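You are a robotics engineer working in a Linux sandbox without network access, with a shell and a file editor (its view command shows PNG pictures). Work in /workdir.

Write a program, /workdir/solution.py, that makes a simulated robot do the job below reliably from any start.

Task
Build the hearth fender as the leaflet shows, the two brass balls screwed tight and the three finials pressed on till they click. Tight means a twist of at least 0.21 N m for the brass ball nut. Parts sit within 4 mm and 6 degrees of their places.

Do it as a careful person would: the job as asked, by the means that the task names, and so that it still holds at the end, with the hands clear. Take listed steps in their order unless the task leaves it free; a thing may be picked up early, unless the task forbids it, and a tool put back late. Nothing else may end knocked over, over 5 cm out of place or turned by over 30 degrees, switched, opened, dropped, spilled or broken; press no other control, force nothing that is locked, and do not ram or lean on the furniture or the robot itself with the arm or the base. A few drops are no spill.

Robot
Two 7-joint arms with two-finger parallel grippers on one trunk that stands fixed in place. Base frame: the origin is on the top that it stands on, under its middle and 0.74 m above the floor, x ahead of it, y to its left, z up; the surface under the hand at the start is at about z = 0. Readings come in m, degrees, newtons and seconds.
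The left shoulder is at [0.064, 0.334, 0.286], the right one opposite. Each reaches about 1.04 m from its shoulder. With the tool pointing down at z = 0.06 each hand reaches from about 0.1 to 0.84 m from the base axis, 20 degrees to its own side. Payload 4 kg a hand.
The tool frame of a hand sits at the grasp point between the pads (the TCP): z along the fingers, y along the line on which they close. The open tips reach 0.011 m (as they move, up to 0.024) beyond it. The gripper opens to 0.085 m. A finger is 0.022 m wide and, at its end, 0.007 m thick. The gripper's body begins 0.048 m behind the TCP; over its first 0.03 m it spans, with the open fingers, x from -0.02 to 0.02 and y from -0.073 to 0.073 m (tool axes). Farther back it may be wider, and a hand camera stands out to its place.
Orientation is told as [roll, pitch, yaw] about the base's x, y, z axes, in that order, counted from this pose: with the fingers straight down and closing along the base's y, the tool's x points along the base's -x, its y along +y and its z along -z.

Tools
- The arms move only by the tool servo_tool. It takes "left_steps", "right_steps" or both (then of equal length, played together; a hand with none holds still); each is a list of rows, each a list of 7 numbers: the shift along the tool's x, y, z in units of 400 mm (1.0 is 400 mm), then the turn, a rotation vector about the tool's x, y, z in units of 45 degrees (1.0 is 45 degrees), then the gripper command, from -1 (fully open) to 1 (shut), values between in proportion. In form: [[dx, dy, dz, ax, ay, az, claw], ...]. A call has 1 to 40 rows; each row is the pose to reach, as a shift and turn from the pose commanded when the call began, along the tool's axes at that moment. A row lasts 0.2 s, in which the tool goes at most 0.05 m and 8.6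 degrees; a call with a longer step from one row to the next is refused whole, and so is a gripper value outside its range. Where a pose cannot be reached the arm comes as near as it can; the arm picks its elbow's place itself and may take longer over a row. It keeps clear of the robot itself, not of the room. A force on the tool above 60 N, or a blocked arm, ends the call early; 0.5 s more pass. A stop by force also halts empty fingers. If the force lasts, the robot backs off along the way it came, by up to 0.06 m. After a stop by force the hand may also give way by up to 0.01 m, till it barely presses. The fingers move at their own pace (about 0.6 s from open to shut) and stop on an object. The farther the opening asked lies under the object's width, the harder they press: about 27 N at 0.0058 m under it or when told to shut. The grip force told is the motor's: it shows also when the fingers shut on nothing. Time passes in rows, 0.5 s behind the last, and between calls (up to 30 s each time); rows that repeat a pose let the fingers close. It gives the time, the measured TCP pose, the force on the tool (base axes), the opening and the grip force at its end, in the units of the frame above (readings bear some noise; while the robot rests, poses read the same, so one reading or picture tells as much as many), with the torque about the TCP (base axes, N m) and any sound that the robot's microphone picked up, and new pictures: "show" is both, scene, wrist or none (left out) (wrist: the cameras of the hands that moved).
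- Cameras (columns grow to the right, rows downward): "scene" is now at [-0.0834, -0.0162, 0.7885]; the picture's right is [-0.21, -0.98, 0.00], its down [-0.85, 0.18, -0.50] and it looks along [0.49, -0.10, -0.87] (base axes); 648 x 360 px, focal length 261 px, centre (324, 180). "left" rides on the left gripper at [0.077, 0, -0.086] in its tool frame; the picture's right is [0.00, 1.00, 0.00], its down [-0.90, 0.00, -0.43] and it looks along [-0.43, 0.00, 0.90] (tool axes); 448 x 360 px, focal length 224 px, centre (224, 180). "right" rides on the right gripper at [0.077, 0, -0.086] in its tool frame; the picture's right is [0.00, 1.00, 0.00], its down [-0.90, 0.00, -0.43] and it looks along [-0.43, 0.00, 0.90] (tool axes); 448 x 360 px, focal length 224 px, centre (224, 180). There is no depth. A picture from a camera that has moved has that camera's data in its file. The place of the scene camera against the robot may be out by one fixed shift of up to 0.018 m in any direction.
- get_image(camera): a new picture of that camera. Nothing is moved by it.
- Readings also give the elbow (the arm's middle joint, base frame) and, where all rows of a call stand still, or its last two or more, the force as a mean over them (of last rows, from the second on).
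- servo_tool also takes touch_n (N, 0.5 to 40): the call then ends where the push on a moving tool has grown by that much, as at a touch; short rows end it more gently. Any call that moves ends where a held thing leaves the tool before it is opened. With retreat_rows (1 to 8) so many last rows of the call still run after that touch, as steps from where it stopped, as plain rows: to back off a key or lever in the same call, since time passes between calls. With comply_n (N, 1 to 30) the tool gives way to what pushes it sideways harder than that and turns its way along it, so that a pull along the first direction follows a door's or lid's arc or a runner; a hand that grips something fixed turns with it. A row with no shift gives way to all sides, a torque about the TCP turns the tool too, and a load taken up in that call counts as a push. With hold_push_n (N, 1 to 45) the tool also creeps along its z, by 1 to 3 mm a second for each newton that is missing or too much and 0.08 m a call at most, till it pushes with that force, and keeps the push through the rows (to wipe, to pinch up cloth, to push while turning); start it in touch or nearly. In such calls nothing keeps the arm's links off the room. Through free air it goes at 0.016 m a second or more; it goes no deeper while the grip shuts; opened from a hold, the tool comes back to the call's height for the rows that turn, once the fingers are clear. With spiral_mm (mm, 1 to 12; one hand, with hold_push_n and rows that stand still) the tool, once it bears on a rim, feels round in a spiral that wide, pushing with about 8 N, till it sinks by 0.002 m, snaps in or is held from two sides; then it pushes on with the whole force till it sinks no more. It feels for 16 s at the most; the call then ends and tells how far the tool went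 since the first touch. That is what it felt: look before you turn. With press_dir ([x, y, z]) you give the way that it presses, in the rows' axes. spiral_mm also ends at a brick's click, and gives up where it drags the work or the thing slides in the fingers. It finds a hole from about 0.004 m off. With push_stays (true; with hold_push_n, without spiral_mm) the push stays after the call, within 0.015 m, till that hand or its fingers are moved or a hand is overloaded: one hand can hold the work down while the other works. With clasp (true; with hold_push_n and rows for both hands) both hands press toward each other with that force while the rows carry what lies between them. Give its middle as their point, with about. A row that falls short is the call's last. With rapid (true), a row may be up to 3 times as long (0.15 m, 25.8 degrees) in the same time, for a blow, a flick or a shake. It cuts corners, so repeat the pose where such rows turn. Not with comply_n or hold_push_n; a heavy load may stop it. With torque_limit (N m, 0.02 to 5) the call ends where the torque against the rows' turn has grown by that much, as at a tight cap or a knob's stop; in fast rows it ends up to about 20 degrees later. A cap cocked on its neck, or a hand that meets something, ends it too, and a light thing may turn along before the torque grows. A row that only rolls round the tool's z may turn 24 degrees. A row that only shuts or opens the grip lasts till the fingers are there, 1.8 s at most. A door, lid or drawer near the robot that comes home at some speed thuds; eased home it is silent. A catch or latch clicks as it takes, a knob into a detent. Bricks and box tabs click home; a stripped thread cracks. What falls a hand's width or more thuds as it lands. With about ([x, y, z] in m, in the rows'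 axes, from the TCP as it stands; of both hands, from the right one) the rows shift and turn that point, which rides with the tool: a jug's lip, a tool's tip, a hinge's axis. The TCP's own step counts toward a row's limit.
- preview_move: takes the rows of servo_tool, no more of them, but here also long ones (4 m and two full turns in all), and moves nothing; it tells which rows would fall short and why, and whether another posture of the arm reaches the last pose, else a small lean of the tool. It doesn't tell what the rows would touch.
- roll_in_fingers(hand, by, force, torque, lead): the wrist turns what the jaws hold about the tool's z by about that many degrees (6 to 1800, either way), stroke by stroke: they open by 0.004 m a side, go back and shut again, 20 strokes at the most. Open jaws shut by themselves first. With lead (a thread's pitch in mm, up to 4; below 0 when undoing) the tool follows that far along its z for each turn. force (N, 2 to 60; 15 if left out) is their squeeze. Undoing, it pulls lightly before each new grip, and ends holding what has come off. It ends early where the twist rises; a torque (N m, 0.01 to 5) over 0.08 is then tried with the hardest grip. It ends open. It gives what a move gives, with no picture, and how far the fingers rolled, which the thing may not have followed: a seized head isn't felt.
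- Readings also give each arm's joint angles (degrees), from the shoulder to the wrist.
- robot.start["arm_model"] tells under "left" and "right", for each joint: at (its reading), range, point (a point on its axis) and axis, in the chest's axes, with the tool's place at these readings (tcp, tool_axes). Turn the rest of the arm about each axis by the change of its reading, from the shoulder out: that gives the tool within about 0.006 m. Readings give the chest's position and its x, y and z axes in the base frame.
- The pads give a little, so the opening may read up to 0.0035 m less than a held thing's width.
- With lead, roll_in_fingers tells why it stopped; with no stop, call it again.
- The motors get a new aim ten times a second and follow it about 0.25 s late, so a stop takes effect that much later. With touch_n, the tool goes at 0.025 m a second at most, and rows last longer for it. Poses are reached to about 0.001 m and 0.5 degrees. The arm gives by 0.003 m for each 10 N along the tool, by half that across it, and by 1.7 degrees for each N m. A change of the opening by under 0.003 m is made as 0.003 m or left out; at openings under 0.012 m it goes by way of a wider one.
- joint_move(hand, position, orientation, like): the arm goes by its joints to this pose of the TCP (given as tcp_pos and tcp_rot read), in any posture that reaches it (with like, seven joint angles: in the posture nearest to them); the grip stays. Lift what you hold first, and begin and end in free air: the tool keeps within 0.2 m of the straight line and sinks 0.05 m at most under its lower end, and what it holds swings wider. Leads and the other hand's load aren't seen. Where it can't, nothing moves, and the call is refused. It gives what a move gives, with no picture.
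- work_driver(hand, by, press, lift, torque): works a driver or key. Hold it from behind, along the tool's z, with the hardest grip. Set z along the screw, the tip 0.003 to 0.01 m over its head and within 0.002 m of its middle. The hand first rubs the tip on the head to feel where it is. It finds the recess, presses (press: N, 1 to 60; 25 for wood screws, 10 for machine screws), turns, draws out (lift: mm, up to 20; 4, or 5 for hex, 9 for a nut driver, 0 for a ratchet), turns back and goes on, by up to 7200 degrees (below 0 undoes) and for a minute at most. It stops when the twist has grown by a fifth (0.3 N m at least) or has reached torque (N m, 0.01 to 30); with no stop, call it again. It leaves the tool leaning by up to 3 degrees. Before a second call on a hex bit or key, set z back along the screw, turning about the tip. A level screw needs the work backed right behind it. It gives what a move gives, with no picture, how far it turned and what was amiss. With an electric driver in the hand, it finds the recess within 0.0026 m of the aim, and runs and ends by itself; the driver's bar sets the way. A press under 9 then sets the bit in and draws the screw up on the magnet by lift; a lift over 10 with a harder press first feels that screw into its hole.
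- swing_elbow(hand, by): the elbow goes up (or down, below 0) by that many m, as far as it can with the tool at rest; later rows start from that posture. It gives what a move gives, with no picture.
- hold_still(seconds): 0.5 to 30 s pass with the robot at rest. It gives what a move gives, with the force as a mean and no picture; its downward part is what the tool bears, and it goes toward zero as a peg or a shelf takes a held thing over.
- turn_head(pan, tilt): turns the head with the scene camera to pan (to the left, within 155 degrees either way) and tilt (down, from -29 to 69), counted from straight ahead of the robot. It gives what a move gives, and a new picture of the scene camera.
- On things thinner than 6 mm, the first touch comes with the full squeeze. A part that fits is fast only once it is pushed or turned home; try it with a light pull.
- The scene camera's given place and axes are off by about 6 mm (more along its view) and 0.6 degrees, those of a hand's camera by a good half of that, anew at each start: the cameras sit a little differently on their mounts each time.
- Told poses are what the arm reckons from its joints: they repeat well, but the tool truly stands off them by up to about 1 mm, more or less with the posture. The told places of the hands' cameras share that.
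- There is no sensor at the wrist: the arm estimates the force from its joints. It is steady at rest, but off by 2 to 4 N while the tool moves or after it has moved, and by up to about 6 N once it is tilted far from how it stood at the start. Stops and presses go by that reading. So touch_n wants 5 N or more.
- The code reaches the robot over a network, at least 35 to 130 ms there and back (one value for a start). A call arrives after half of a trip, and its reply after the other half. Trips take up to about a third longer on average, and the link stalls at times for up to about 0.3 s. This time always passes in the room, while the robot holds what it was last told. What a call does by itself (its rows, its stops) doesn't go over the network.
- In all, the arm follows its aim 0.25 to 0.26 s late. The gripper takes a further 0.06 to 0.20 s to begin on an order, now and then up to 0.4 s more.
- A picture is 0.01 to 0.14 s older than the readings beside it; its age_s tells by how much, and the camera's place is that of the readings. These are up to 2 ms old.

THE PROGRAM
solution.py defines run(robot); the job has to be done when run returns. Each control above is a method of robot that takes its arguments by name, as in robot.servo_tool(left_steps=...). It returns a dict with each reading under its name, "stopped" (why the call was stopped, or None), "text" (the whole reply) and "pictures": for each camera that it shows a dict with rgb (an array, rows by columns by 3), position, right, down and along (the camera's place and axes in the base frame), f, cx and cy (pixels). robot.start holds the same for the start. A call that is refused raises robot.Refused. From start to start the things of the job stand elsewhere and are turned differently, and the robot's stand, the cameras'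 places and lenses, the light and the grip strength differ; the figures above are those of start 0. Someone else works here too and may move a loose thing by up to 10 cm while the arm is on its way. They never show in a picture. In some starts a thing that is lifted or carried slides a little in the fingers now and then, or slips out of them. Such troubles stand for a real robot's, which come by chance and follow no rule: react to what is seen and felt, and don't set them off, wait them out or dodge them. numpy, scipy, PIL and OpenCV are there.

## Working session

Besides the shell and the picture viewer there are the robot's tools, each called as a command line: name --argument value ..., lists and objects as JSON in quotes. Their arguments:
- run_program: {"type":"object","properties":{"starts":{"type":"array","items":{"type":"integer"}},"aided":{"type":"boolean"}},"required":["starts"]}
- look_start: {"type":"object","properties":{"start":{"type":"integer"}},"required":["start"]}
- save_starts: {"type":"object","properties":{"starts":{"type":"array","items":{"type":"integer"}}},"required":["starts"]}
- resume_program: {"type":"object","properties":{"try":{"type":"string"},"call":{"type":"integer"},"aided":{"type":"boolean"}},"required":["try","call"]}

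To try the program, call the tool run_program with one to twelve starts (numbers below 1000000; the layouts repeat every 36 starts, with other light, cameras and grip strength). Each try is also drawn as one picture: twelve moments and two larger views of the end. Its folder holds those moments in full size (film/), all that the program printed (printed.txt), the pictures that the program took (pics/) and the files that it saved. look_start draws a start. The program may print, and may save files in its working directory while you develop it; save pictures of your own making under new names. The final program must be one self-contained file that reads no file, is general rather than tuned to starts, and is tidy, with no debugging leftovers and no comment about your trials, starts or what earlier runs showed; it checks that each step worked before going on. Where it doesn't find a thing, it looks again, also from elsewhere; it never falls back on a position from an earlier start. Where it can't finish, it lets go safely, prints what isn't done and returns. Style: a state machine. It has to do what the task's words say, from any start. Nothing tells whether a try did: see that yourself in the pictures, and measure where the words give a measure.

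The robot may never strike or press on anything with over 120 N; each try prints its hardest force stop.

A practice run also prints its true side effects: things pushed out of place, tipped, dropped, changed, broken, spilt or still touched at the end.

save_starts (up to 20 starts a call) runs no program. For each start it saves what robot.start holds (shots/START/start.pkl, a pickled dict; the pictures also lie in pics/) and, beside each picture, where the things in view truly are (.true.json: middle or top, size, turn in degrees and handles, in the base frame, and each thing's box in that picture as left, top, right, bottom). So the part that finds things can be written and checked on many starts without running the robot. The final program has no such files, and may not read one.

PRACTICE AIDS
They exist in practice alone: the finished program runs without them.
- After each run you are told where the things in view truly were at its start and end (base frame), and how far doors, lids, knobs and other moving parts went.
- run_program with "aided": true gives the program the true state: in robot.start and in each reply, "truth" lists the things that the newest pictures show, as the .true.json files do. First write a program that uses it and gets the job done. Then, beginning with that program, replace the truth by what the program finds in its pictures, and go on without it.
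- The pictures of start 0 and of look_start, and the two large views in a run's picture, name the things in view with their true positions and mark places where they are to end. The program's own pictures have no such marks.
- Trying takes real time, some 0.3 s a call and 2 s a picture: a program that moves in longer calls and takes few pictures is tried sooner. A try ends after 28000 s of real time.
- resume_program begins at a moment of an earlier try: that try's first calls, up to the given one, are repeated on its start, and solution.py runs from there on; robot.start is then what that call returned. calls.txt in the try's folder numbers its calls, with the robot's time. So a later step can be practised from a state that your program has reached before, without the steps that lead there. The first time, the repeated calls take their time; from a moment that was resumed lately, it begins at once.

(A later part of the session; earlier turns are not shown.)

View /workdir/runs/016_start64/film.png

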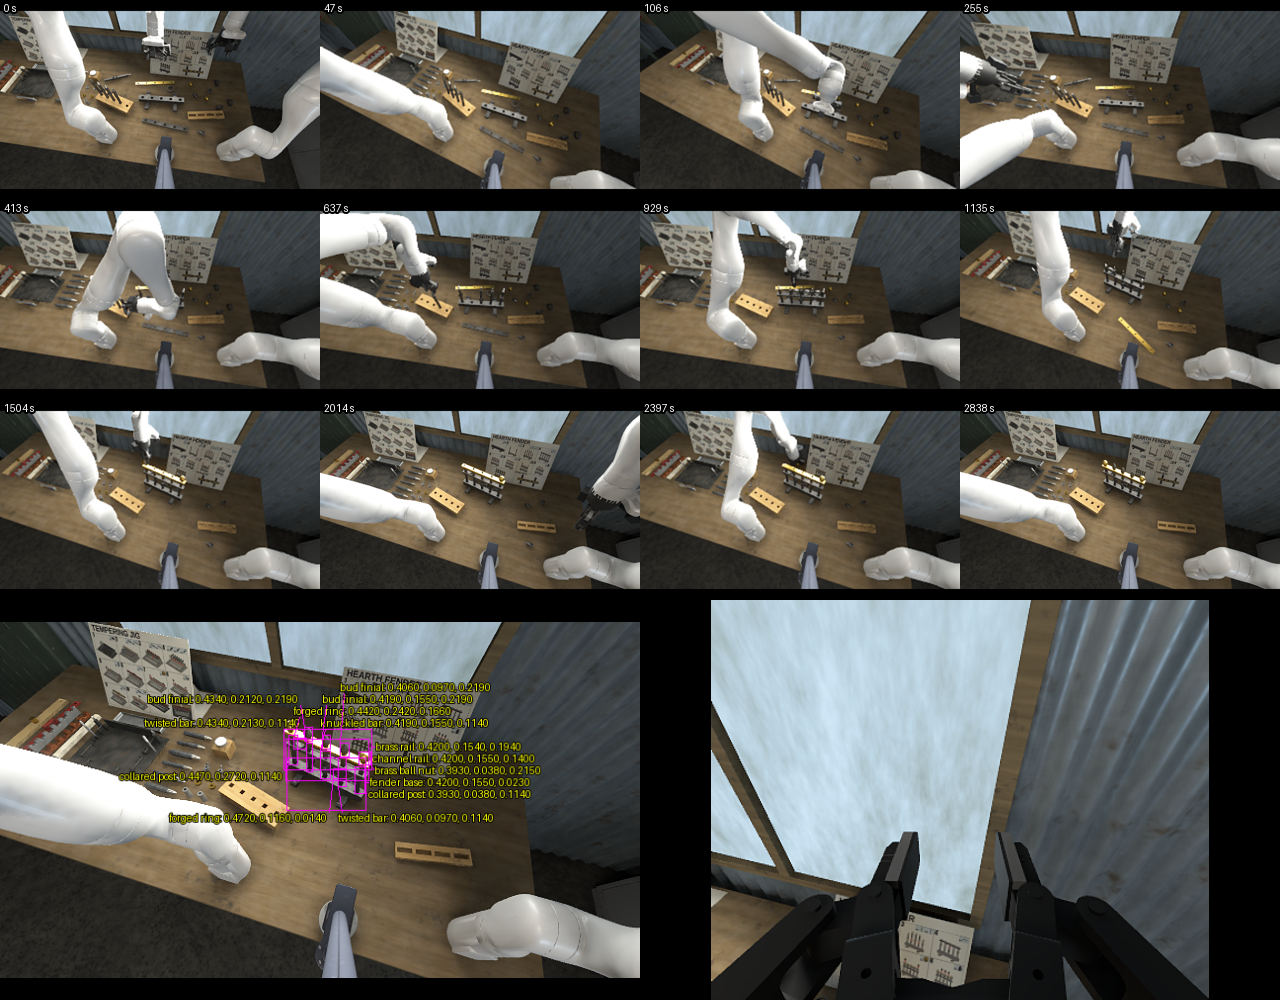

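```bash
cd /workdir && wc -l src/*.py && cat src/h_job.py
```

```text
    96 src/a_geometry.py
   218 src/b1_shapes.py
    94 src/b2_kinematics.py
   137 src/c1_pictures.py
   228 src/c2_fitting.py
   368 src/c3_search.py
   127 src/d_scene.py
   238 src/e_arm.py
   298 src/f_plans.py
   211 src/g_sight.py
   383 src/h_job.py
  2398 total
# ----------------------------------------------------------------------------- the state machine

MOST_SETBACKS, MOST_STATES = 30, 1000
RESTS_AT = {NUT: 7.5 * MM, FINIAL: 2 * MM}      # over its seat, before it is turned or pressed
# A part that has slid in the fingers seems to stay high; up to so many mm it can only be down all the same.
SLIDE = {POST: 22, TWISTED: 22, KNUCKLED: 22, CHANNEL: 12, BRASS: 9, RING: 16, NUT: 3.2, FINIAL: 4.5}
# Tries aside: steps across the line on which the fingers close and along it, and degrees of turn.
PECKS = np.array([(0, 0, 0), (1, 0, 0), (-1, 0, 0), (2, 0, 0), (-2, 0, 0), (0, 1, 0), (0, -1, 0),
                  (0, 0, 0.5), (0, 0, -0.5)])
TWIST, PITCH_MM = 0.4, 1.25


class Job:
    """Each state does one thing, checks it, and returns the state that comes next."""

    def __init__(self, robot):
        self.link = Link(robot)
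        left, right = self.arms = Arm(self.link, "left"), Arm(self.link, "right")
        left.other, right.other = right, left
        self.sight = Sight(self.link, self.arms)
        self.move = self.put = self.twin = None
        self.failed = []            # reaches that did not work: (arm, tool pose)
        self.doubted = set()        # things that have just had a second look
        self.suspects = []          # places where something has gone wrong
        self.fruitless = 0          # surveys since the last part went in

    @property
    def scene(self):
        return self.sight.scene

    def run(self):
        state, setbacks = self.begin, 0
        for _ in range(MOST_STATES):
            try:
                state = state()
            except (Setback, self.link.refused) as setback:
                print(f"Setback: {setback}")
                setbacks += 1
                state = self.recover if self.sight.calibrated else self.begin
            if state is None or setbacks > MOST_SETBACKS:
                break
        self.finish()

    # ---- finding things and choosing a move

    def begin(self):
        for arm in self.arms:
            self.sight.park(arm, [SKYLINE])
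        self.sight.find_bench()
        return self.survey

    def survey(self):
        self.fruitless += 1
        if self.fruitless > 4:
            return None
        self.failed.clear()
        self.sight.survey()
        if not self.sight.calibrated:
            return self.survey
        x, y, _ = self.scene.base.middle
        self.link.call("turn_head", pan=float(np.degrees(np.arctan2(y, x + 0.1))), tilt=60)
        return self.choose

    def choose(self):
        """Find the next move of the leaflet's first unfinished step."""
        scene = self.scene
        open_slots = [slot for slot in scene.slots if slot.part is None]
        if not open_slots:
            return None
        slots = [slot for slot in open_slots if slot.step == open_slots[0].step]
        if scene.loose(slots[0].shape):
            for margin in (3 * MM, 0.5 * MM):
                self.move = next(self.moves(slots, margin), None)
                if self.move:
                    return self.approach
        return self.survey

    def moves(self, slots, margin):
        """Moves that bring the job on: straight into a slot, to a better grip, or clearing the way."""
        scene = self.scene

        def planner(part):
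            return Planner(scene, self.arms, part, self.failed, margin)

        def out_of_the_way(parts):
            return filter(None, (planner(part).by_regrip(None) for part in parts if not scene.stands_in_rack(part)))

        for slot in slots:
            yield from out_of_the_way(blockers(Thing(slot.shape, scene.seat(slot)), slot.rise, scene.loose(), None))
            planners = [planner(part) for part in scene.loose(slot.shape)]
            free = [p for p in planners if not blockers(p.part, 0.05, scene.loose(), p.part)]
            yield from sorted(filter(None, (p.direct(slot) for p in free)), key=lambda move: move.cost)
            yield from filter(None, (p.by_regrip(slot) for p in free))
        for part in scene.loose(*(slot.shape for slot in slots)):
            gaps = {other: gap(other, [part]) for other in scene.loose() if other is not part}
            yield from out_of_the_way(sorted((other for other in gaps if gaps[other] < 0.035), key=gaps.get))

    # ---- taking a part

    def approach(self):
        """Go before the part, and see from there whether it still lies as planned."""
        scene, move = self.scene, self.move
        arm, part, planned = move.arm, move.part, move.part.pose
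        self.put = None
        arm.set_fingers(move.pick.opening)
        if not (self.sight.go(arm, move.pick.postures, scene.things) and arm.glide(move.pick.poses[0], rest=1)
                and arm.can_glide(*move.pick.poses[1:])):
            self.failed.append((arm, move.pick.poses[1]))
            return self.choose
        picture = self.sight.picture(arm)
        play = freedom(4, 4, 0.3, 0.4, 0.4, 2) if scene.stands_in_rack(part) else freedom(8, 8, 0.3, 0.2, 0.2, 8)
        adjust([part], [picture], play, 4 * MM, scene.without(part))
        moved = np.linalg.norm(part.middle - carry(planned, part.shape.middle))
        if moved < 4 * MM and apart(part.pose, planned)[1] < 7 and likeness(part, [picture], scene.things)[0] > 0.5:
            return self.grip
        part.pose = planned
        if part in self.doubted:
            return self.grip
        self.doubted.add(part)
        raise Setback(f"the {part.shape.name} is not where it was")

    def grip(self):
        move = self.move
        arm, part, width = move.arm, move.part, move.hold.width
        tool = off_the_bench(part.pose @ move.grip, width)
        self.doubted.discard(part)
        arm.glide(tool @ shift(z=-0.045))
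        arm.glide(tool, 0.005, rest=1, touch_n=10)
        if apart(arm.tool, tool)[0] > 3 * MM:
            self.failed.append((arm, tool))
            raise Setback(f"the fingers met something at the {part.shape.name}")
        if apart(arm.tool, tool)[0] > 0.7 * MM:
            arm.glide(tool, rest=1)
        offset = (inverse(arm.tool) @ tool)[:3, 3] * (1, 0, 1)
        arm.set_fingers(0)
        if not move.is_held:
            raise Setback(f"the fingers did not shut on the {part.shape.name}")
        arm.load = Thing(part.shape, shift(*offset) @ inverse(tool) @ part.pose)
        self.scene.things.remove(part)
        return self.lift

    def lift(self):
        move, arm = self.move, self.move.arm
        rise = move.pick.poses[2][2, 3] - move.pick.poses[1][2, 3]
        came_free = arm.glide(shift(z=rise) @ arm.tool, 0.005, rest=1, touch_n=18)
        self.check_grip()
        if not came_free:
            raise Setback(f"the {move.part.shape.name} does not come free")
        return self.bring

    def check_grip(self):
        if not self.move.is_held:
            raise Setback(f"the {self.move.part.shape.name} has slipped out")

    # ---- putting it in its place

    def bring(self):
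        """Take the part over its goal, planning for the way in which it really sits in the fingers."""
        move, arm = self.move, self.move.arm
        for margin in (3 * MM, 0.5 * MM):
            planner = Planner(self.scene, [arm], arm.held, self.failed, margin)
            station = planner.seat(move.slot) if move.slot else planner.station(move.goal, False)
            found = station.leaving(arm, inverse(arm.load.pose), move.hold.width, 8)
            if found:
                break
        else:
            return self.put_aside
        _, self.put, self.twin = found
        move.goal = station.pose
        arrived = self.sight.go(arm, self.put.postures, self.scene.things) and arm.glide(self.put.poses[0], rest=1)
        self.check_grip()
        if not (arrived and arm.can_glide(*self.put.poses[1:])):
            self.failed.append((arm, self.put.poses[1]))
            return self.bring
        return self.align if move.slot else self.set_down

    def put_aside(self):
        """Choose a free place for the part in the fingers; best it stands or lies there as it did before."""
        move, arm = self.move, self.move.arm
        planner = Planner(self.scene, [arm], arm.held, self.failed, MM)
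        places = itertools.chain.from_iterable(planner.resting_places(any_way=True))
        for at in sorted(places, key=lambda at: abs(at[2, 2] - move.part.pose[2, 2]) > 0.5):
            if planner.station(at, False).leaving(arm, inverse(arm.load.pose), move.hold.width, 8):
                move.goal, move.slot, move.tries = at, None, 0
                return self.bring
        return None

    def over(self, height, peck=(0, 0, 0)):
        """The tool pose that holds the part so high over its goal."""
        move = self.move
        goal = self.scene.seat(move.slot) if move.slot else move.goal
        closing = unit(self.put.poses[1][:3, 1] * (1, 1, 0))
        aside = (peck[0] * np.cross(closing, EZ) + peck[1] * closing) * (1 if move.part.shape in (*RAILS, RING) else 3) * MM
        nudged = shift(*goal[:3, 3] + aside + height * EZ) @ turn(EZ, peck[2]) @ pose(goal[:3, :3])
        return nudged @ self.twin @ inverse(move.arm.load.pose)

    def height(self):
        """How far the part is over its goal."""
        return self.move.arm.tool[2, 3] - self.over(0)[2, 3]

    def look_at_load(self):
        """See how the part sits in the fingers, and come back over the goal. Tells whether the plan still holds."""
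        arm, planned, height = self.move.arm, self.over(0), self.height()
        self.sight.watch_load(arm)
        self.check_grip()
        return np.less(apart(planned, self.over(0)), (0.02, 8)).all() and arm.glide(self.over(height), rest=1)

    def look_at_fender(self):
        """Fit the fender under the part in the fingers. Tells whether the plan still holds."""
        scene, arm, planned = self.scene, self.move.arm, self.over(0)
        guides = [scene.base] if self.move.slot.shape in BARS else scene.mounted
        if not self.sight.watch_fender(arm, self.sight.picture(arm), guides) and scene.base not in self.doubted:
            self.doubted.add(scene.base)
            raise Setback("the fender is not where it was")
        return np.less(apart(planned, self.over(0)), (0.01, 8)).all()

    def align(self):
        slot, arm = self.move.slot, self.move.arm
        self.link.sounds = ""
        if not (self.look_at_load() and self.look_at_fender()):
            return self.bring
        if slot.rise - slot.entry > 0.05:
            arm.glide(self.over(slot.rise))
            came_down = arm.glide(self.over(slot.entry + 0.015), rest=1, touch_n=10)
            self.check_grip()
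            if not (came_down and self.look_at_fender()):
                return self.withdraw
        return self.insert

    def insert(self):
        """Lower the part till it touches; where it stays high, feel for the way in, or try a little aside."""
        move, arm, shape = self.move, self.move.arm, self.move.part.shape
        rest, most = RESTS_AT.get(shape, 0), RESTS_AT.get(shape, 0) + SLIDE[shape] * MM
        for attempt, peck in enumerate(PECKS[:3 if shape in ROUND else 7 if shape in BARS else None]):
            if attempt:
                arm.glide(shift(z=max(move.entry - self.height(), 0) + 6 * MM) @ arm.tool, 0.005, rest=1, touch_n=15)
            arm.glide(self.over(self.height(), peck))
            if arm.glide(self.over(min(self.height(), move.entry + 3 * MM), peck), 0.004, rest=1, touch_n=8):
                if arm.glide(self.over(move.entry + MM, peck), touch_n=8):
                    arm.glide(self.over(rest - 9 * MM, peck), 0.003, touch_n=8)
            if rest + 3 * MM < self.height() < move.entry - 4 * MM:
                arm.press(14)
            if self.height() > most and shape in RESTS_AT:
                arm.press(10, 3, spiral_mm=4)
            self.check_grip()
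            if rest - 7 * MM < self.height() < most:
                return {NUT: self.screw, FINIAL: self.click}.get(shape, self.release)
        return self.withdraw

    def rise(self):
        """Take the part straight up, clear of its goal. Tells whether it came free."""
        arm = self.move.arm
        way = self.put.poses[0][2, 3] - arm.tool[2, 3] if self.put else 0.03
        return way < 0.01 or arm.glide(shift(z=way) @ arm.tool, 0.005, touch_n=15)

    def withdraw(self):
        """Go up again, and look anew for another try."""
        move, arm = self.move, self.move.arm
        came_free = self.rise()
        self.check_grip()
        move.tries += 1
        if move.tries > 1 or not came_free:
            self.failed.append((arm, self.put.poses[1]))
            raise Setback(f"the {move.part.shape.name} does not go in")
        return self.bring

    def roll(self, degrees):
        """Turn the nut in the fingers. Tells whether the twist has risen to what is asked."""
        torque, lead = (TWIST, PITCH_MM) if degrees > 0 else (1.5 * TWIST, -PITCH_MM)
        reply = self.link.call("roll_in_fingers", hand=self.move.arm.side, by=degrees, force=30, torque=torque, lead=lead)
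        return "torque asked" in reply["text"]

    def screw(self):
        """Turn the nut down till it is tight on the rail."""
        start = self.height()
        for _ in range(8):
            if self.roll(1080):
                return self.release if self.height() < max(3 * MM, start - 5.5 * MM) else self.unscrew
            if self.height() < start - 13 * MM:
                break
        return self.unscrew

    def unscrew(self):
        """Take off a nut that has seized on its way, or has not taken the thread."""
        for _ in range(5):
            self.roll(-1080)
            if self.move.is_held:
                break
        self.move.arm.set_fingers(0)
        self.move.tries += 1
        return self.withdraw

    def click(self):
        """Press the finial on, harder and harder till it clicks."""
        for force in (18, 26, 34, 42):
            self.move.arm.press(force, 6)
            if "snap" in self.link.sounds or "click" in self.link.sounds:
                return self.release
        is_fast = not self.move.arm.glide(shift(z=0.012) @ self.move.arm.tool, 0.001, touch_n=8)
        return self.release if is_fast else self.withdraw

    def set_down(self):
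        if not self.look_at_load():
            return self.bring
        if self.move.entry:
            return self.insert
        self.move.arm.glide(self.over(-0.5 * MM), 0.004, rest=1, touch_n=7)
        self.check_grip()
        return self.release

    def release(self):
        scene, move, arm = self.scene, self.move, self.move.arm
        move.part.pose = move.goal @ self.twin
        arm.set_fingers(max(self.put.opening, arm.gap))
        arm.load = None
        if move.slot:
            scene.mount(move.slot, move.part)
        else:
            scene.things.append(move.part)
        if not arm.glide(shift(z=8 * MM) @ arm.tool @ shift(z=-APPROACH), 0.01, rest=1, touch_n=15):
            raise Setback("the hand does not come clear")
        return self.count if move.slot and move.slot.shape in RESTS_AT else self.verify

    def verify(self):
        """See that the part has stayed where it was let go."""
        scene, move = self.scene, self.move
        part, pictures = move.part, [self.sight.picture(move.arm)]
        pictures += self.sight.views([move.arm], part.middle, 1, taken=pictures)
        if not move.slot:
            if examine(part, pictures, scene.things) < SURE:
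                self.suspects.append(part.middle)
            return self.look_again
        if not (scene.sits(move.slot, pictures) or self.sight.check_slot(move.slot)):
            raise Setback(f"the {part.shape.name} does not sit in its place")
        return self.count

    def count(self):
        print(f"Step {self.move.slot.step}: a {self.move.part.shape.name} is in place")
        self.fruitless = 0
        self.failed.clear()
        self.doubted.clear()
        return self.choose

    # ---- when things go wrong

    def recover(self):
        """Get the hand clear, and have it set aside what it still holds."""
        for arm in self.sight.out:
            place = arm.tool[:3, 3]
            self.suspects = [p for p in self.suspects if np.hypot(*(p - place)[:2]) > 0.1] + [place]
            if arm.load and self.move.is_held and self.rise():
                return self.put_aside
            arm.load = None
            arm.set_fingers(arm.gap + 0.01)
            if place[2] < 0.3:
                arm.glide(arm.tool @ shift(z=-0.06), touch_n=15)
        return self.look_again

    def look_again(self):
        """Bring the scene up to date where something has gone wrong."""
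        while self.suspects:
            self.sight.look_around(self.suspects.pop())
        return self.choose

    def finish(self):
        """Lay down what a hand still holds, take the arms away, and tell what is left undone."""
        for arm in self.arms:
            try:
                if arm.load:
                    arm.glide(shift(z=-arm.tool[2, 3]) @ arm.tool, 0.005, touch_n=8)
                    arm.set_fingers(arm.gap + 0.012)
                    arm.load = None
                    arm.glide(arm.tool @ shift(z=-APPROACH), touch_n=15)
                self.sight.park(arm, None if self.scene else [SKYLINE])
            except (Setback, self.link.refused) as setback:
                print(f"Setback: {setback}")
        undone = [slot for slot in (self.scene.slots if self.scene else fender_slots()) if slot.part is None]
        print("Not done: " + ", ".join(f"{slot.shape.name} (step {slot.step})" for slot in undone) if undone
              else "The fender is built.")


def run(robot):
    Job(robot).run()
```

```bash
cd /workdir && cat src/e_arm.py src/g_sight.py
```

```text
# ----------------------------------------------------------------------------- arms

TOOL_DOWN = np.diag([-1.0, 1.0, -1.0])
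CAMERA_MOUNT = pose(np.column_stack([EY, unit((-0.9027, 0, -0.4302)), unit((-0.4302, 0, 0.9027))]),
                    (0.077, 0, -0.086))
HOVERING = np.radians([0, -6, 0, 58, 0, 110, 0])
LINK_RADIUS, ELBOW_RADIUS = 0.058, 0.068
ROBOT_MARGIN, TRAVEL_MARGIN, LOAD_MARGIN = 0.02, 0.018, 0.028


class Room:
    """What a moving arm has to keep clear of; the other arm counts as parked unless its posture is given."""

    def __init__(self, arm, things, scene=None, other_posture=None):
        self.things, self.scene = Obstacles([*things, *(scene.bench.walls if scene else ())]), scene
        other = arm.other.body(arm.other.parked if other_posture is None else other_posture)
        self.body = Obstacles([Thing(MAST, np.eye(4)), Thing(HEAD, np.eye(4))] + other)
        self.column = Obstacles(arm.body(arm.q)[:1])

    def clearance(self, centres, radii, own_column=True):
        free = np.minimum(self.things.clearance(centres, radii), (centres[..., 2] - radii).min(1) + 3 * MM)
        for body in (self.body, self.column)[:1 + own_column]:
            free = np.minimum(free, body.clearance(centres, radii, 0.04 + ROBOT_MARGIN) - ROBOT_MARGIN)
        return np.minimum(free, self.scene.clutter.clearance(centres, radii)) if self.scene else free

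    def screens(self, eye, point):
        return any(solids.hides(eye, point[None]).any() for solids in (self.things, self.body, self.column))

    def around(self, spheres, poses):
        return self.clearance(carry(np.array(poses), spheres[:, :3]), spheres[:, 3])


class Arm:
    """One arm: its readings, its plans in joint space and its moves."""

    def __init__(self, link, side):
        self.link, self.side, self.other = link, side, None
        start = link.reply
        self.chain = Chain(start["arm_model"][side],
                           pose(np.array(start["chest axes"]).T, start["chest position"]))
        upright = np.radians([[0, -20, swing, 60, 0, 60, 0] for swing in (-12, 12)])
        self.parked = upright[np.abs(self.chain.forward(upright)[0][:, 1, 3]).argmin()]     # leaning inward
        self.camera = Camera()
        self.opening = FULL_GAP
        self.load = None            # the thing in the fingers, with its pose in the tool frame

    def reading(self, name):
        return np.array(self.link.reply[f"{self.side}_{name}"], float)

    @property
    def tool(self):
        turned = Rotation.from_euler("xyz", self.reading("tcp_rot"), degrees=True).as_matrix()
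        return pose(turned @ TOOL_DOWN, self.reading("tcp_pos"))

    @property
    def q(self):
        return np.radians(self.reading("joint angles"))

    @property
    def gap(self):
        return float(np.clip(self.reading("finger_gap"), 0, FULL_GAP))

    @property
    def held(self):
        return Thing(self.load.shape, self.tool @ self.load.pose)

    def body(self, q):
        """Column, upper arm, forearm and hand in a posture."""
        tools, points, _ = self.chain.forward(q[None])
        shoulder, elbow, wrist = points[0, [1, 3, 5]] / MM
        links = [strut(self.chain.shoulder / MM * (1, 1, 0), self.chain.shoulder / MM + 50 * EZ, 50)]
        links += [strut(a - 45 * unit(b - a), b + 45 * unit(b - a), LINK_RADIUS / MM)
                  for a, b in ((shoulder, elbow), (elbow, wrist))]
        return ([Thing(Shape("link", None, [link]), np.eye(4)) for link in links]
                + [Thing(hand_shape(round(FULL_GAP / MM)), tools[0])])

    def in_own_picture(self):
        solids = hand_shape(round(self.gap / MM)).solids
        return self.body(self.q)[:3] + [Thing(Shape("fingers", None, solids[:2] + solids[6:]), self.tool)]

    # ---- planning

    def link_clearance(self, q, room):
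        """The free room around upper arm and forearm, and between upper arm and hand."""
        tools, points, _ = self.chain.forward(q)
        shoulder, elbow, wrist = (points[:, j, None] for j in (1, 3, 5))
        shares = np.linspace(0, 1, 7)[:, None]
        upper, fore = shoulder + shares * (elbow - shoulder), elbow + shares * (wrist - elbow)
        radii = np.where(np.arange(11) == 4, ELBOW_RADIUS, LINK_RADIUS)
        free = room.clearance(np.hstack([upper[:, 2:], fore[:, 1:]]), radii, own_column=False)
        hand = carry(tools, [(0, 0, -0.2), (0.05, 0, -0.15), (0.05, 0, -0.09), (0, 0, -0.06)])
        folded = np.linalg.norm(hand[:, :, None] - upper[:, None], axis=-1).min((1, 2)) - 0.125
        return np.minimum(free, folded)

    def postures_along(self, poses, room):
        """Postures at the first pose from which the arm follows all of them, the best first; and its cost."""
        first = self.chain.postures(poses[0])
        q = first = first[first[:, 5] > 0]
        cost = np.zeros(len(q))
        for target in poses:
            if not len(q):
                break
            moved, reached = self.chain.follow(q, target, 3)
            slack, free = np.degrees(self.chain.slack(moved)), self.link_clearance(moved, room)
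            good = reached & (slack > 4) & (free > 0.012) & (np.abs(moved - q).max(1) < 0.6)
            strain = np.maximum(0, 1 - slack / 20) + np.maximum(0, 1 - free / 0.04)
            first, q, cost = first[good], moved[good], np.maximum(cost, strain)[good]
        if not len(q):
            return q, np.inf
        elbow = self.chain.forward(q)[1][:, 3] - self.chain.shoulder
        cost = cost + 2.5 * (0.42 - elbow[:, 2]) + 0.25 * np.abs(first[:, [2, 4]]).sum(1)
        cost = cost + 0.1 * np.abs(first - self.q).max(1)
        return first[np.argsort(cost)], cost.min()

    def spheres(self):
        """The hand and its load, each as spheres in the tool frame."""
        groups = [hand_shape(round(self.gap / MM)).spheres]
        if self.load:
            load = self.load.shape.spheres
            groups.append(np.column_stack([carry(self.load.pose, load[:, :3]), load[:, 3]]))
        return groups

    def route(self, goal, room):
        """Postures on the way to the goal, with free straight moves in joint space between them."""
        groups = self.spheres()
        margins = np.array([TRAVEL_MARGIN, TRAVEL_MARGIN, LOAD_MARGIN][:1 + len(groups)])

        def clearance(q):
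            poses = self.chain.forward(q)[0]
            return np.column_stack([self.link_clearance(q, room), *(room.around(group, poses) for group in groups)])

        nodes = [self.q, goal, HOVERING, (self.q + goal) / 2]
        for q in (nodes[0], nodes[1], nodes[3]):
            tool = self.chain.forward(q[None])[0][0]
            inward = unit((self.chain.shoulder - tool[:3, 3]) * (1, 1, 0))
            for rise, pull in ((0.07, 0), (0.15, 0), (0.26, 0), (0.08, 0.08), (0.2, 0.15), (0.12, -0.12)):
                raised, reached = self.chain.follow(q[None], shift(*(rise * EZ + pull * inward)) @ tool, 7)
                if reached[0] and self.chain.slack(raised)[0] > 0.03:
                    nodes.append(raised[0])
        for swing in (-0.7, 0.7):
            nodes += [np.array([swing, *HOVERING[1:6], roll]) for roll in (self.q[6], goal[6])]
        nodes = np.array(nodes)
        tools, free = self.chain.forward(nodes)[0], clearance(nodes)

        def is_free(a, b):
            span = np.abs(nodes[b] - nodes[a]).max()
            length = max(span * 0.35, np.linalg.norm(tools[b, :3, 3] - tools[a, :3, 3]))
            shares = np.linspace(0, 1, int(length / 0.02) + 3)[1:-1, None]
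            need = np.minimum(free[a] + 0.1 * length * shares, free[b] + 0.1 * length * (1 - shares))
            need, way = np.minimum(need - MM, margins), nodes[a] + shares * (nodes[b] - nodes[a])
            return all((clearance(way[k::3]) >= need[k::3]).all() for k in range(min(3, len(way))))

        usable = [k for k in range(1, len(nodes)) if k == 1 or (free[k] > margins).all()]
        effort = np.abs(nodes[:, None] - nodes).max(-1) + 0.3
        queue, done = [(0.0, 0.0, (0,))], set()
        while queue:
            _, spent, way = heapq.heappop(queue)
            last = way[-1]
            if last in done or (len(way) > 1 and not is_free(way[-2], last)):
                continue
            if last == 1:
                return nodes[list(way[1:])]
            done.add(last)
            for k in usable:
                total = spent + effort[last, k]
                heapq.heappush(queue, (total + (k != 1) * effort[k, 1], total, way + (k,)))
        return None

    # ---- moving

    def travel(self, postures, room):
        """Go to one of these postures through free air. Tells whether there was a way."""
        for goal in postures[:8]:
            way = self.route(goal, room)
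            if way is not None and all(self.jump(q) for q in way):
                return True
        return False

    def jump(self, goal, halvings=4):
        """Move by the joints, in legs short enough for the robot to take the straight way."""
        span = np.degrees(np.abs(goal - self.q))
        if span.max() < 0.3:
            return True
        if span[:6].max() < 75:
            tool = self.chain.forward(goal[None])[0][0]
            angles = Rotation.from_matrix(tool[:3, :3] @ TOOL_DOWN).as_euler("xyz", degrees=True)
            with contextlib.suppress(self.link.refused):
                reply = self.link.call("joint_move", hand=self.side, position=tool[:3, 3].tolist(),
                                       orientation=angles.tolist(), like=np.degrees(goal).tolist())
                if reply["stopped"]:
                    raise Setback(f"the {self.side} arm was stopped on its way: {reply['stopped']}")
                return apart(self.tool, tool)[0] < 0.01
        return (halvings > 0 and span.max() > 15
                and self.jump((self.q + goal) / 2, halvings - 1) and self.jump(goal, halvings - 1))

    def rows(self, poses):
        here, claw = inverse(self.tool), float(np.clip(1 - 2 * self.opening / FULL_GAP, -1, 1))
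        steps = [here @ target for target in poses]
        return {self.side + "_steps": [[*(s[:3, 3] / 0.4).tolist(), *(rotvec(s[:3, :3]) / (np.pi / 4)).tolist(), claw]
                                       for s in steps]}

    def play(self, poses, **options):
        return self.link.call("servo_tool", **self.rows(poses), **options)

    def glide(self, target, step=0.02, rest=0, **options):
        """Move the tool on a straight line and stay there for some rows. Tells whether nothing stopped it."""
        poses = line(self.tool, target, step) + [target] * rest
        return not any(self.play(poses[k:k + 40], **options)["stopped"] for k in range(0, len(poses), 40))

    def press(self, force, rows=5, **options):
        """Push straight down with a force."""
        self.play([self.tool] * rows, hold_push_n=force, press_dir=(-self.tool[2, :3]).tolist(), **options)

    def can_glide(self, *targets):
        """Whether the robot itself finds these poses in reach, one after the other."""
        reply = self.link.ask("preview_move", **self.rows(targets))
        return "fall short" not in reply["text"]

    def set_fingers(self, opening):
        self.opening = float(np.clip(opening, 0, FULL_GAP))
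        if abs(self.gap - self.opening) > 2 * MM:
            self.play([self.tool] * 2)


class Link:
    """The robot's controls, with the newest readings and what was heard."""

    def __init__(self, robot):
        self.robot, self.refused, self.reply = robot, robot.Refused, robot.start
        self.sounds = ""

    def ask(self, control, **arguments):
        return getattr(self.robot, control)(**arguments)

    def call(self, control, **arguments):
        self.reply = self.ask(control, **arguments)
        self.sounds += " ".join(row for row in self.reply["text"].splitlines() if row.startswith("heard"))
        return self.reply
# ----------------------------------------------------------------------------- looking

SKYLINE = Thing(Shape("all that may stand on the bench", None, [box((-1000, 1500), (-1500, 1500), (0, 265))]), np.eye(4))
SURVEY_HEIGHT, NEAR = 0.44, 0.25


class Sight:
    """Takes the cameras where they are needed, and keeps the scene up to date by their pictures."""

    def __init__(self, link, arms):
        self.link, self.arms, self.scene = link, arms, None
        self.out, self.sweeps, self.calibrated = set(arms), 0, False

    def park(self, arm, things=None):
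        if arm in self.out:
            room = Room(arm, self.scene.things if things is None else things, self.scene, arm.other.q)
            if not arm.travel([arm.parked], room):
                raise Setback(f"the {arm.side} arm finds no way up")
            self.out.discard(arm)

    def go(self, arm, postures, things):
        """Move one arm, with the other one parked. Tells whether there was a way."""
        self.park(arm.other, things)
        self.out.add(arm)
        return arm.travel(postures, Room(arm, things, self.scene))

    def picture(self, arm):
        data = self.link.ask("get_image", camera=arm.side)["pictures"][arm.side]
        robot = arm.in_own_picture() + arm.other.body(arm.other.q) + [Thing(MAST, np.eye(4))]
        return Picture(data, arm.camera, robot, self.scene.bench)

    def find_bench(self):
        camera, pictures = Camera(), []
        robot = [Thing(MAST, np.eye(4))] + [part for arm in self.arms for part in arm.body(arm.q)]
        for pan in (-35, 25):
            pictures.append(Picture(self.link.call("turn_head", pan=pan, tilt=58)["pictures"]["scene"], camera, robot))
            camera.learn(pictures[-1])
        self.scene = Scene(Bench(pictures))

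    def views(self, arms, target, count, distance=NEAR, high=False, taken=(), across=None):
        """Pictures of a point from different sides, or from above all things; the arm that is out goes first."""
        things, pictures = [SKYLINE] if high else self.scene.things, []
        for _ in range(count):
            poses = [picture.pose for picture in (*taken, *pictures)]
            options = [(cost + 2 * (arm not in self.out), k, arm, q) for arm in arms for k, (cost, q) in enumerate(
                viewpoints(arm, Room(arm, things, self.scene), target, distance, poses, high, across))]
            for _, _, arm, q in sorted(options, key=lambda option: option[0])[:6]:
                arm.set_fingers(FULL_GAP)
                if self.go(arm, [q], things):
                    pictures.append(self.picture(arm))
                    break
        return pictures

    def sweep(self):
        """Pictures of all of the bench that is in reach; each sweep takes them from other places."""
        bench, pictures = self.scene.bench, []
        offset = 0.618 * self.sweeps % 1
        rows = np.linspace(bench.low[1] + 0.2, bench.high[1] - 0.2, 3) + 0.1 * ((offset + 0.5) % 1 - 0.5)
        columns = np.arange(bench.low[0] + 0.15 - 0.12 * offset, bench.high[0] - 0.05, 0.25)
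        points = [np.array([u, v]) @ bench.axes for k, u in enumerate(columns) for v in rows[::(-1) ** k]]
        points = [p for p in points if p[0] > -0.02 and np.hypot(p[0] - 0.1, p[1] * 1.15) < 0.93]
        self.sweeps += 1
        for arm in sorted(self.arms, key=lambda arm: arm not in self.out):
            for point in (p for p in points if (p[1] > 0) == (arm.side == "left")):
                for picture in self.views([arm], point, 1, SURVEY_HEIGHT, high=True):
                    arm.camera.learn(picture)
                    pictures.append(picture)
        return pictures

    def calibrate(self, pictures, near):
        """Learn how the hands' cameras sit, from views of the base."""
        base, chosen = self.scene.base, []
        for arm in sorted(self.arms, key=lambda arm: arm not in self.out):
            views = best_views(base, [p for p in pictures if p.camera is arm.camera], 4)
            views = [p for p in views if p.shows(p.project(carry(base.pose, BASE.vertices))).mean() > 0.7]
            fresh = (self.views([arm], base.middle, 4) if near
                     else self.views([arm], base.middle, 2 - len(views), SURVEY_HEIGHT, True, views))
            for picture in fresh:
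                arm.camera.learn(picture)
            pictures += fresh
            chosen += views + fresh
        adjust([base], chosen, ON_BENCH, (5 if near else 12) * MM, self.scene.without(base),
               cameras=[arm.camera for arm in self.arms])
        for picture in pictures:
            picture.develop()
        self.scene.put_fender(base.pose)
        self.calibrated = near

    def look_at_rack(self, pictures):
        """Add views across the block while a bar is still to be set, and see which bars stand in it."""
        scene = self.scene
        for rack in scene.of(RACK) if scene.loose(*BARS) or any(map(scene.missing, BARS)) else ():
            pictures += self.views(self.arms, rack.middle + 0.08 * EZ, 2, 0.33, high=True, across=rack.pose[:3, 1])
            scene.read_rack(pictures)

    def survey(self):
        """Look over the whole bench, and closer at all that is in doubt."""
        scene, pictures = self.scene, self.sweep()
        if scene.of(BASE):
            self.find_fender(pictures)
            scene.review(pictures)
        else:
            scene.search([BASE], pictures)
            if not scene.of(BASE):
                return
            self.calibrate(pictures, near=False)
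        scene.search(FIXTURES, pictures)
        if scene.of(LEAFLET):
            scene.bench.keep_wall_behind(max(scene.of(LEAFLET), key=lambda leaflet: leaflet.score))
        self.look_at_rack(pictures)
        if not self.calibrated:
            if self.sweeps < 2 and not (scene.of(LEAFLET) and scene.loose(*BARS)):
                return      # the hands go no lower till the tall things are known
            scene.clutter = Clutter(pictures, scene.things)
            self.calibrate(pictures, near=True)
            scene.review(pictures)
            scene.read_rack(pictures)
        scene.search([*FIXTURES, *PARTS], pictures)
        scene.clutter = Clutter(pictures, scene.things)
        inspected = []
        for _ in range(3):
            fresh = [part for part in scene.loose() if part not in inspected and scene.in_doubt(part)]
            if inspected and not fresh:
                break
            for part in fresh:
                pictures += self.views(self.arms, part.middle, 3 if part.shape in BARS else 2)
            scene.review(pictures)
            scene.search(PARTS, pictures)
            inspected += fresh + [scene.base]
        scene.clutter = Clutter(pictures, scene.things)

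    def look_around(self, place):
        """Bring the scene up to date around a place."""
        scene = self.scene
        place = place * (1, 1, 0)
        pictures = self.views(self.arms, place + 0.02 * EZ, 3, 0.33)
        if pictures:
            self.find_fender(pictures)
            scene.review(pictures)
            scene.search([RACK, RING_BLOCK], pictures, place - 0.25, place + 0.25)
            if any(np.linalg.norm(rack.middle - place) < 0.22 for rack in scene.of(RACK)):
                self.look_at_rack(pictures)
            scene.search(PARTS, pictures, place - 0.25, place + 0.25)
            scene.clutter.carve(pictures)
            scene.clutter.leave_out(scene.things)

    def find_fender(self, pictures):
        """Follow the base if it has been moved."""
        scene = self.scene
        base, before = scene.base, scene.base.pose
        views = best_views(base, pictures, 4)
        if agreement(base, views, scene.things)[1] < 0.7:
            return
        if examine(base, views, scene.things) < SURE:
            others = scene.without(base, *scene.mounted)
            field = Field("iron", pictures, others, scene.bench, base.middle - 0.2, base.middle + 0.2)
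            found = max([base] + discover(BASE, 1, field, pictures, others, scene.doubt), key=lambda t: t.score)
            base.pose = found.pose if found.score > SURE / 2 else before
        scene.put_fender(base.pose @ turn(EZ, 180 * (base.pose[:3, 0] @ before[:3, 0] < 0)))

    def check_slot(self, slot):
        """Look at a slot from several sides, and give up its part if that does not sit in it."""
        scene, part = self.scene, slot.part
        pictures = self.views(self.arms, part.middle, 3)
        if pictures:
            self.find_fender(pictures)
        if not pictures or scene.sits(slot, pictures):
            return True
        slot.part, part.shape = None, kind_of(part, pictures, scene.without(part))
        if examine(part, pictures, scene.things) < SURE / 2:
            scene.things.remove(part)
        return False

    def step_aside(self, arm):
        """Shift the hand to where its camera sees the part in the fingers against the bare bench."""
        scene, load, room = self.scene, arm.load, Room(arm, self.scene.things, self.scene)
        alike = Obstacles([thing for thing in scene.things if thing.shape.tone == load.shape.tone])
        corners, options = carry(load.pose, scattered(load.shape.vertices, 30)), []
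        for distance, azimuth in [(0, 0), *itertools.product((0.05, 0.1), range(0, 360, 45))]:
            tool = shift(*distance * heading(azimuth)) @ arm.tool
            eye = carry(tool, CAMERA_MOUNT[:3, 3])
            rays = carry(tool, corners) - eye
            ground = eye + rays * eye[2] / np.maximum(-rays[:, 2:], 1e-3)
            blind = alike.hides(eye, ground, 0.012).any(0) | ~scene.bench.contains(ground)
            blind |= scene.clutter.clearance(ground[:, None], 0.0) < 0.015
            options.append((blind.mean() + 1.5 * distance, len(options), tool))
        for _, k, tool in sorted(options):
            way = line(arm.tool, tool, 0.02)
            q, reached = arm.chain.follow(arm.q[None], tool)
            if k == 0 or (room.around(np.vstack(arm.spheres()), way).min() > 0.01 and reached[0]
                          and arm.link_clearance(q, room)[0] > 0.012 and arm.can_glide(tool)):
                return k and arm.glide(tool, rest=1)

    def watch_load(self, arm):
        """Fit the pose of the part in the fingers, which may have slid."""
        self.step_aside(arm)
        self.fit_load(arm, self.picture(arm))

    def fit_load(self, arm, picture):
        held, tool = arm.held, arm.tool
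        adjust([held], [picture], freedom(0.3, 0.6, 0.3, 0.4, 0.2, 0.5), 2 * MM, self.scene.things, tool)
        arm.load.pose = inverse(tool) @ held.pose

    def watch_fender(self, arm, picture, guides):
        """Fit the fender by the parts that guide the one in the fingers. Tells whether it is still there."""
        scene = self.scene
        base, start, others = scene.base.pose, guides[0].pose, scene.without(*guides) + [arm.held]
        adjust(guides, [picture], freedom(3, 3, 0.3, 0.2, 0.2, 1.5), 3 * MM, others)
        scene.put_fender(guides[0].pose @ inverse(start) @ base if support(guides, picture, others) > 0.35 else base)
        filled, pixels = pixel_sums(scene.base, picture, scene.without(scene.base) + [arm.held])[:2]
        return pixels < 150 or filled > 0.55 * pixels
```

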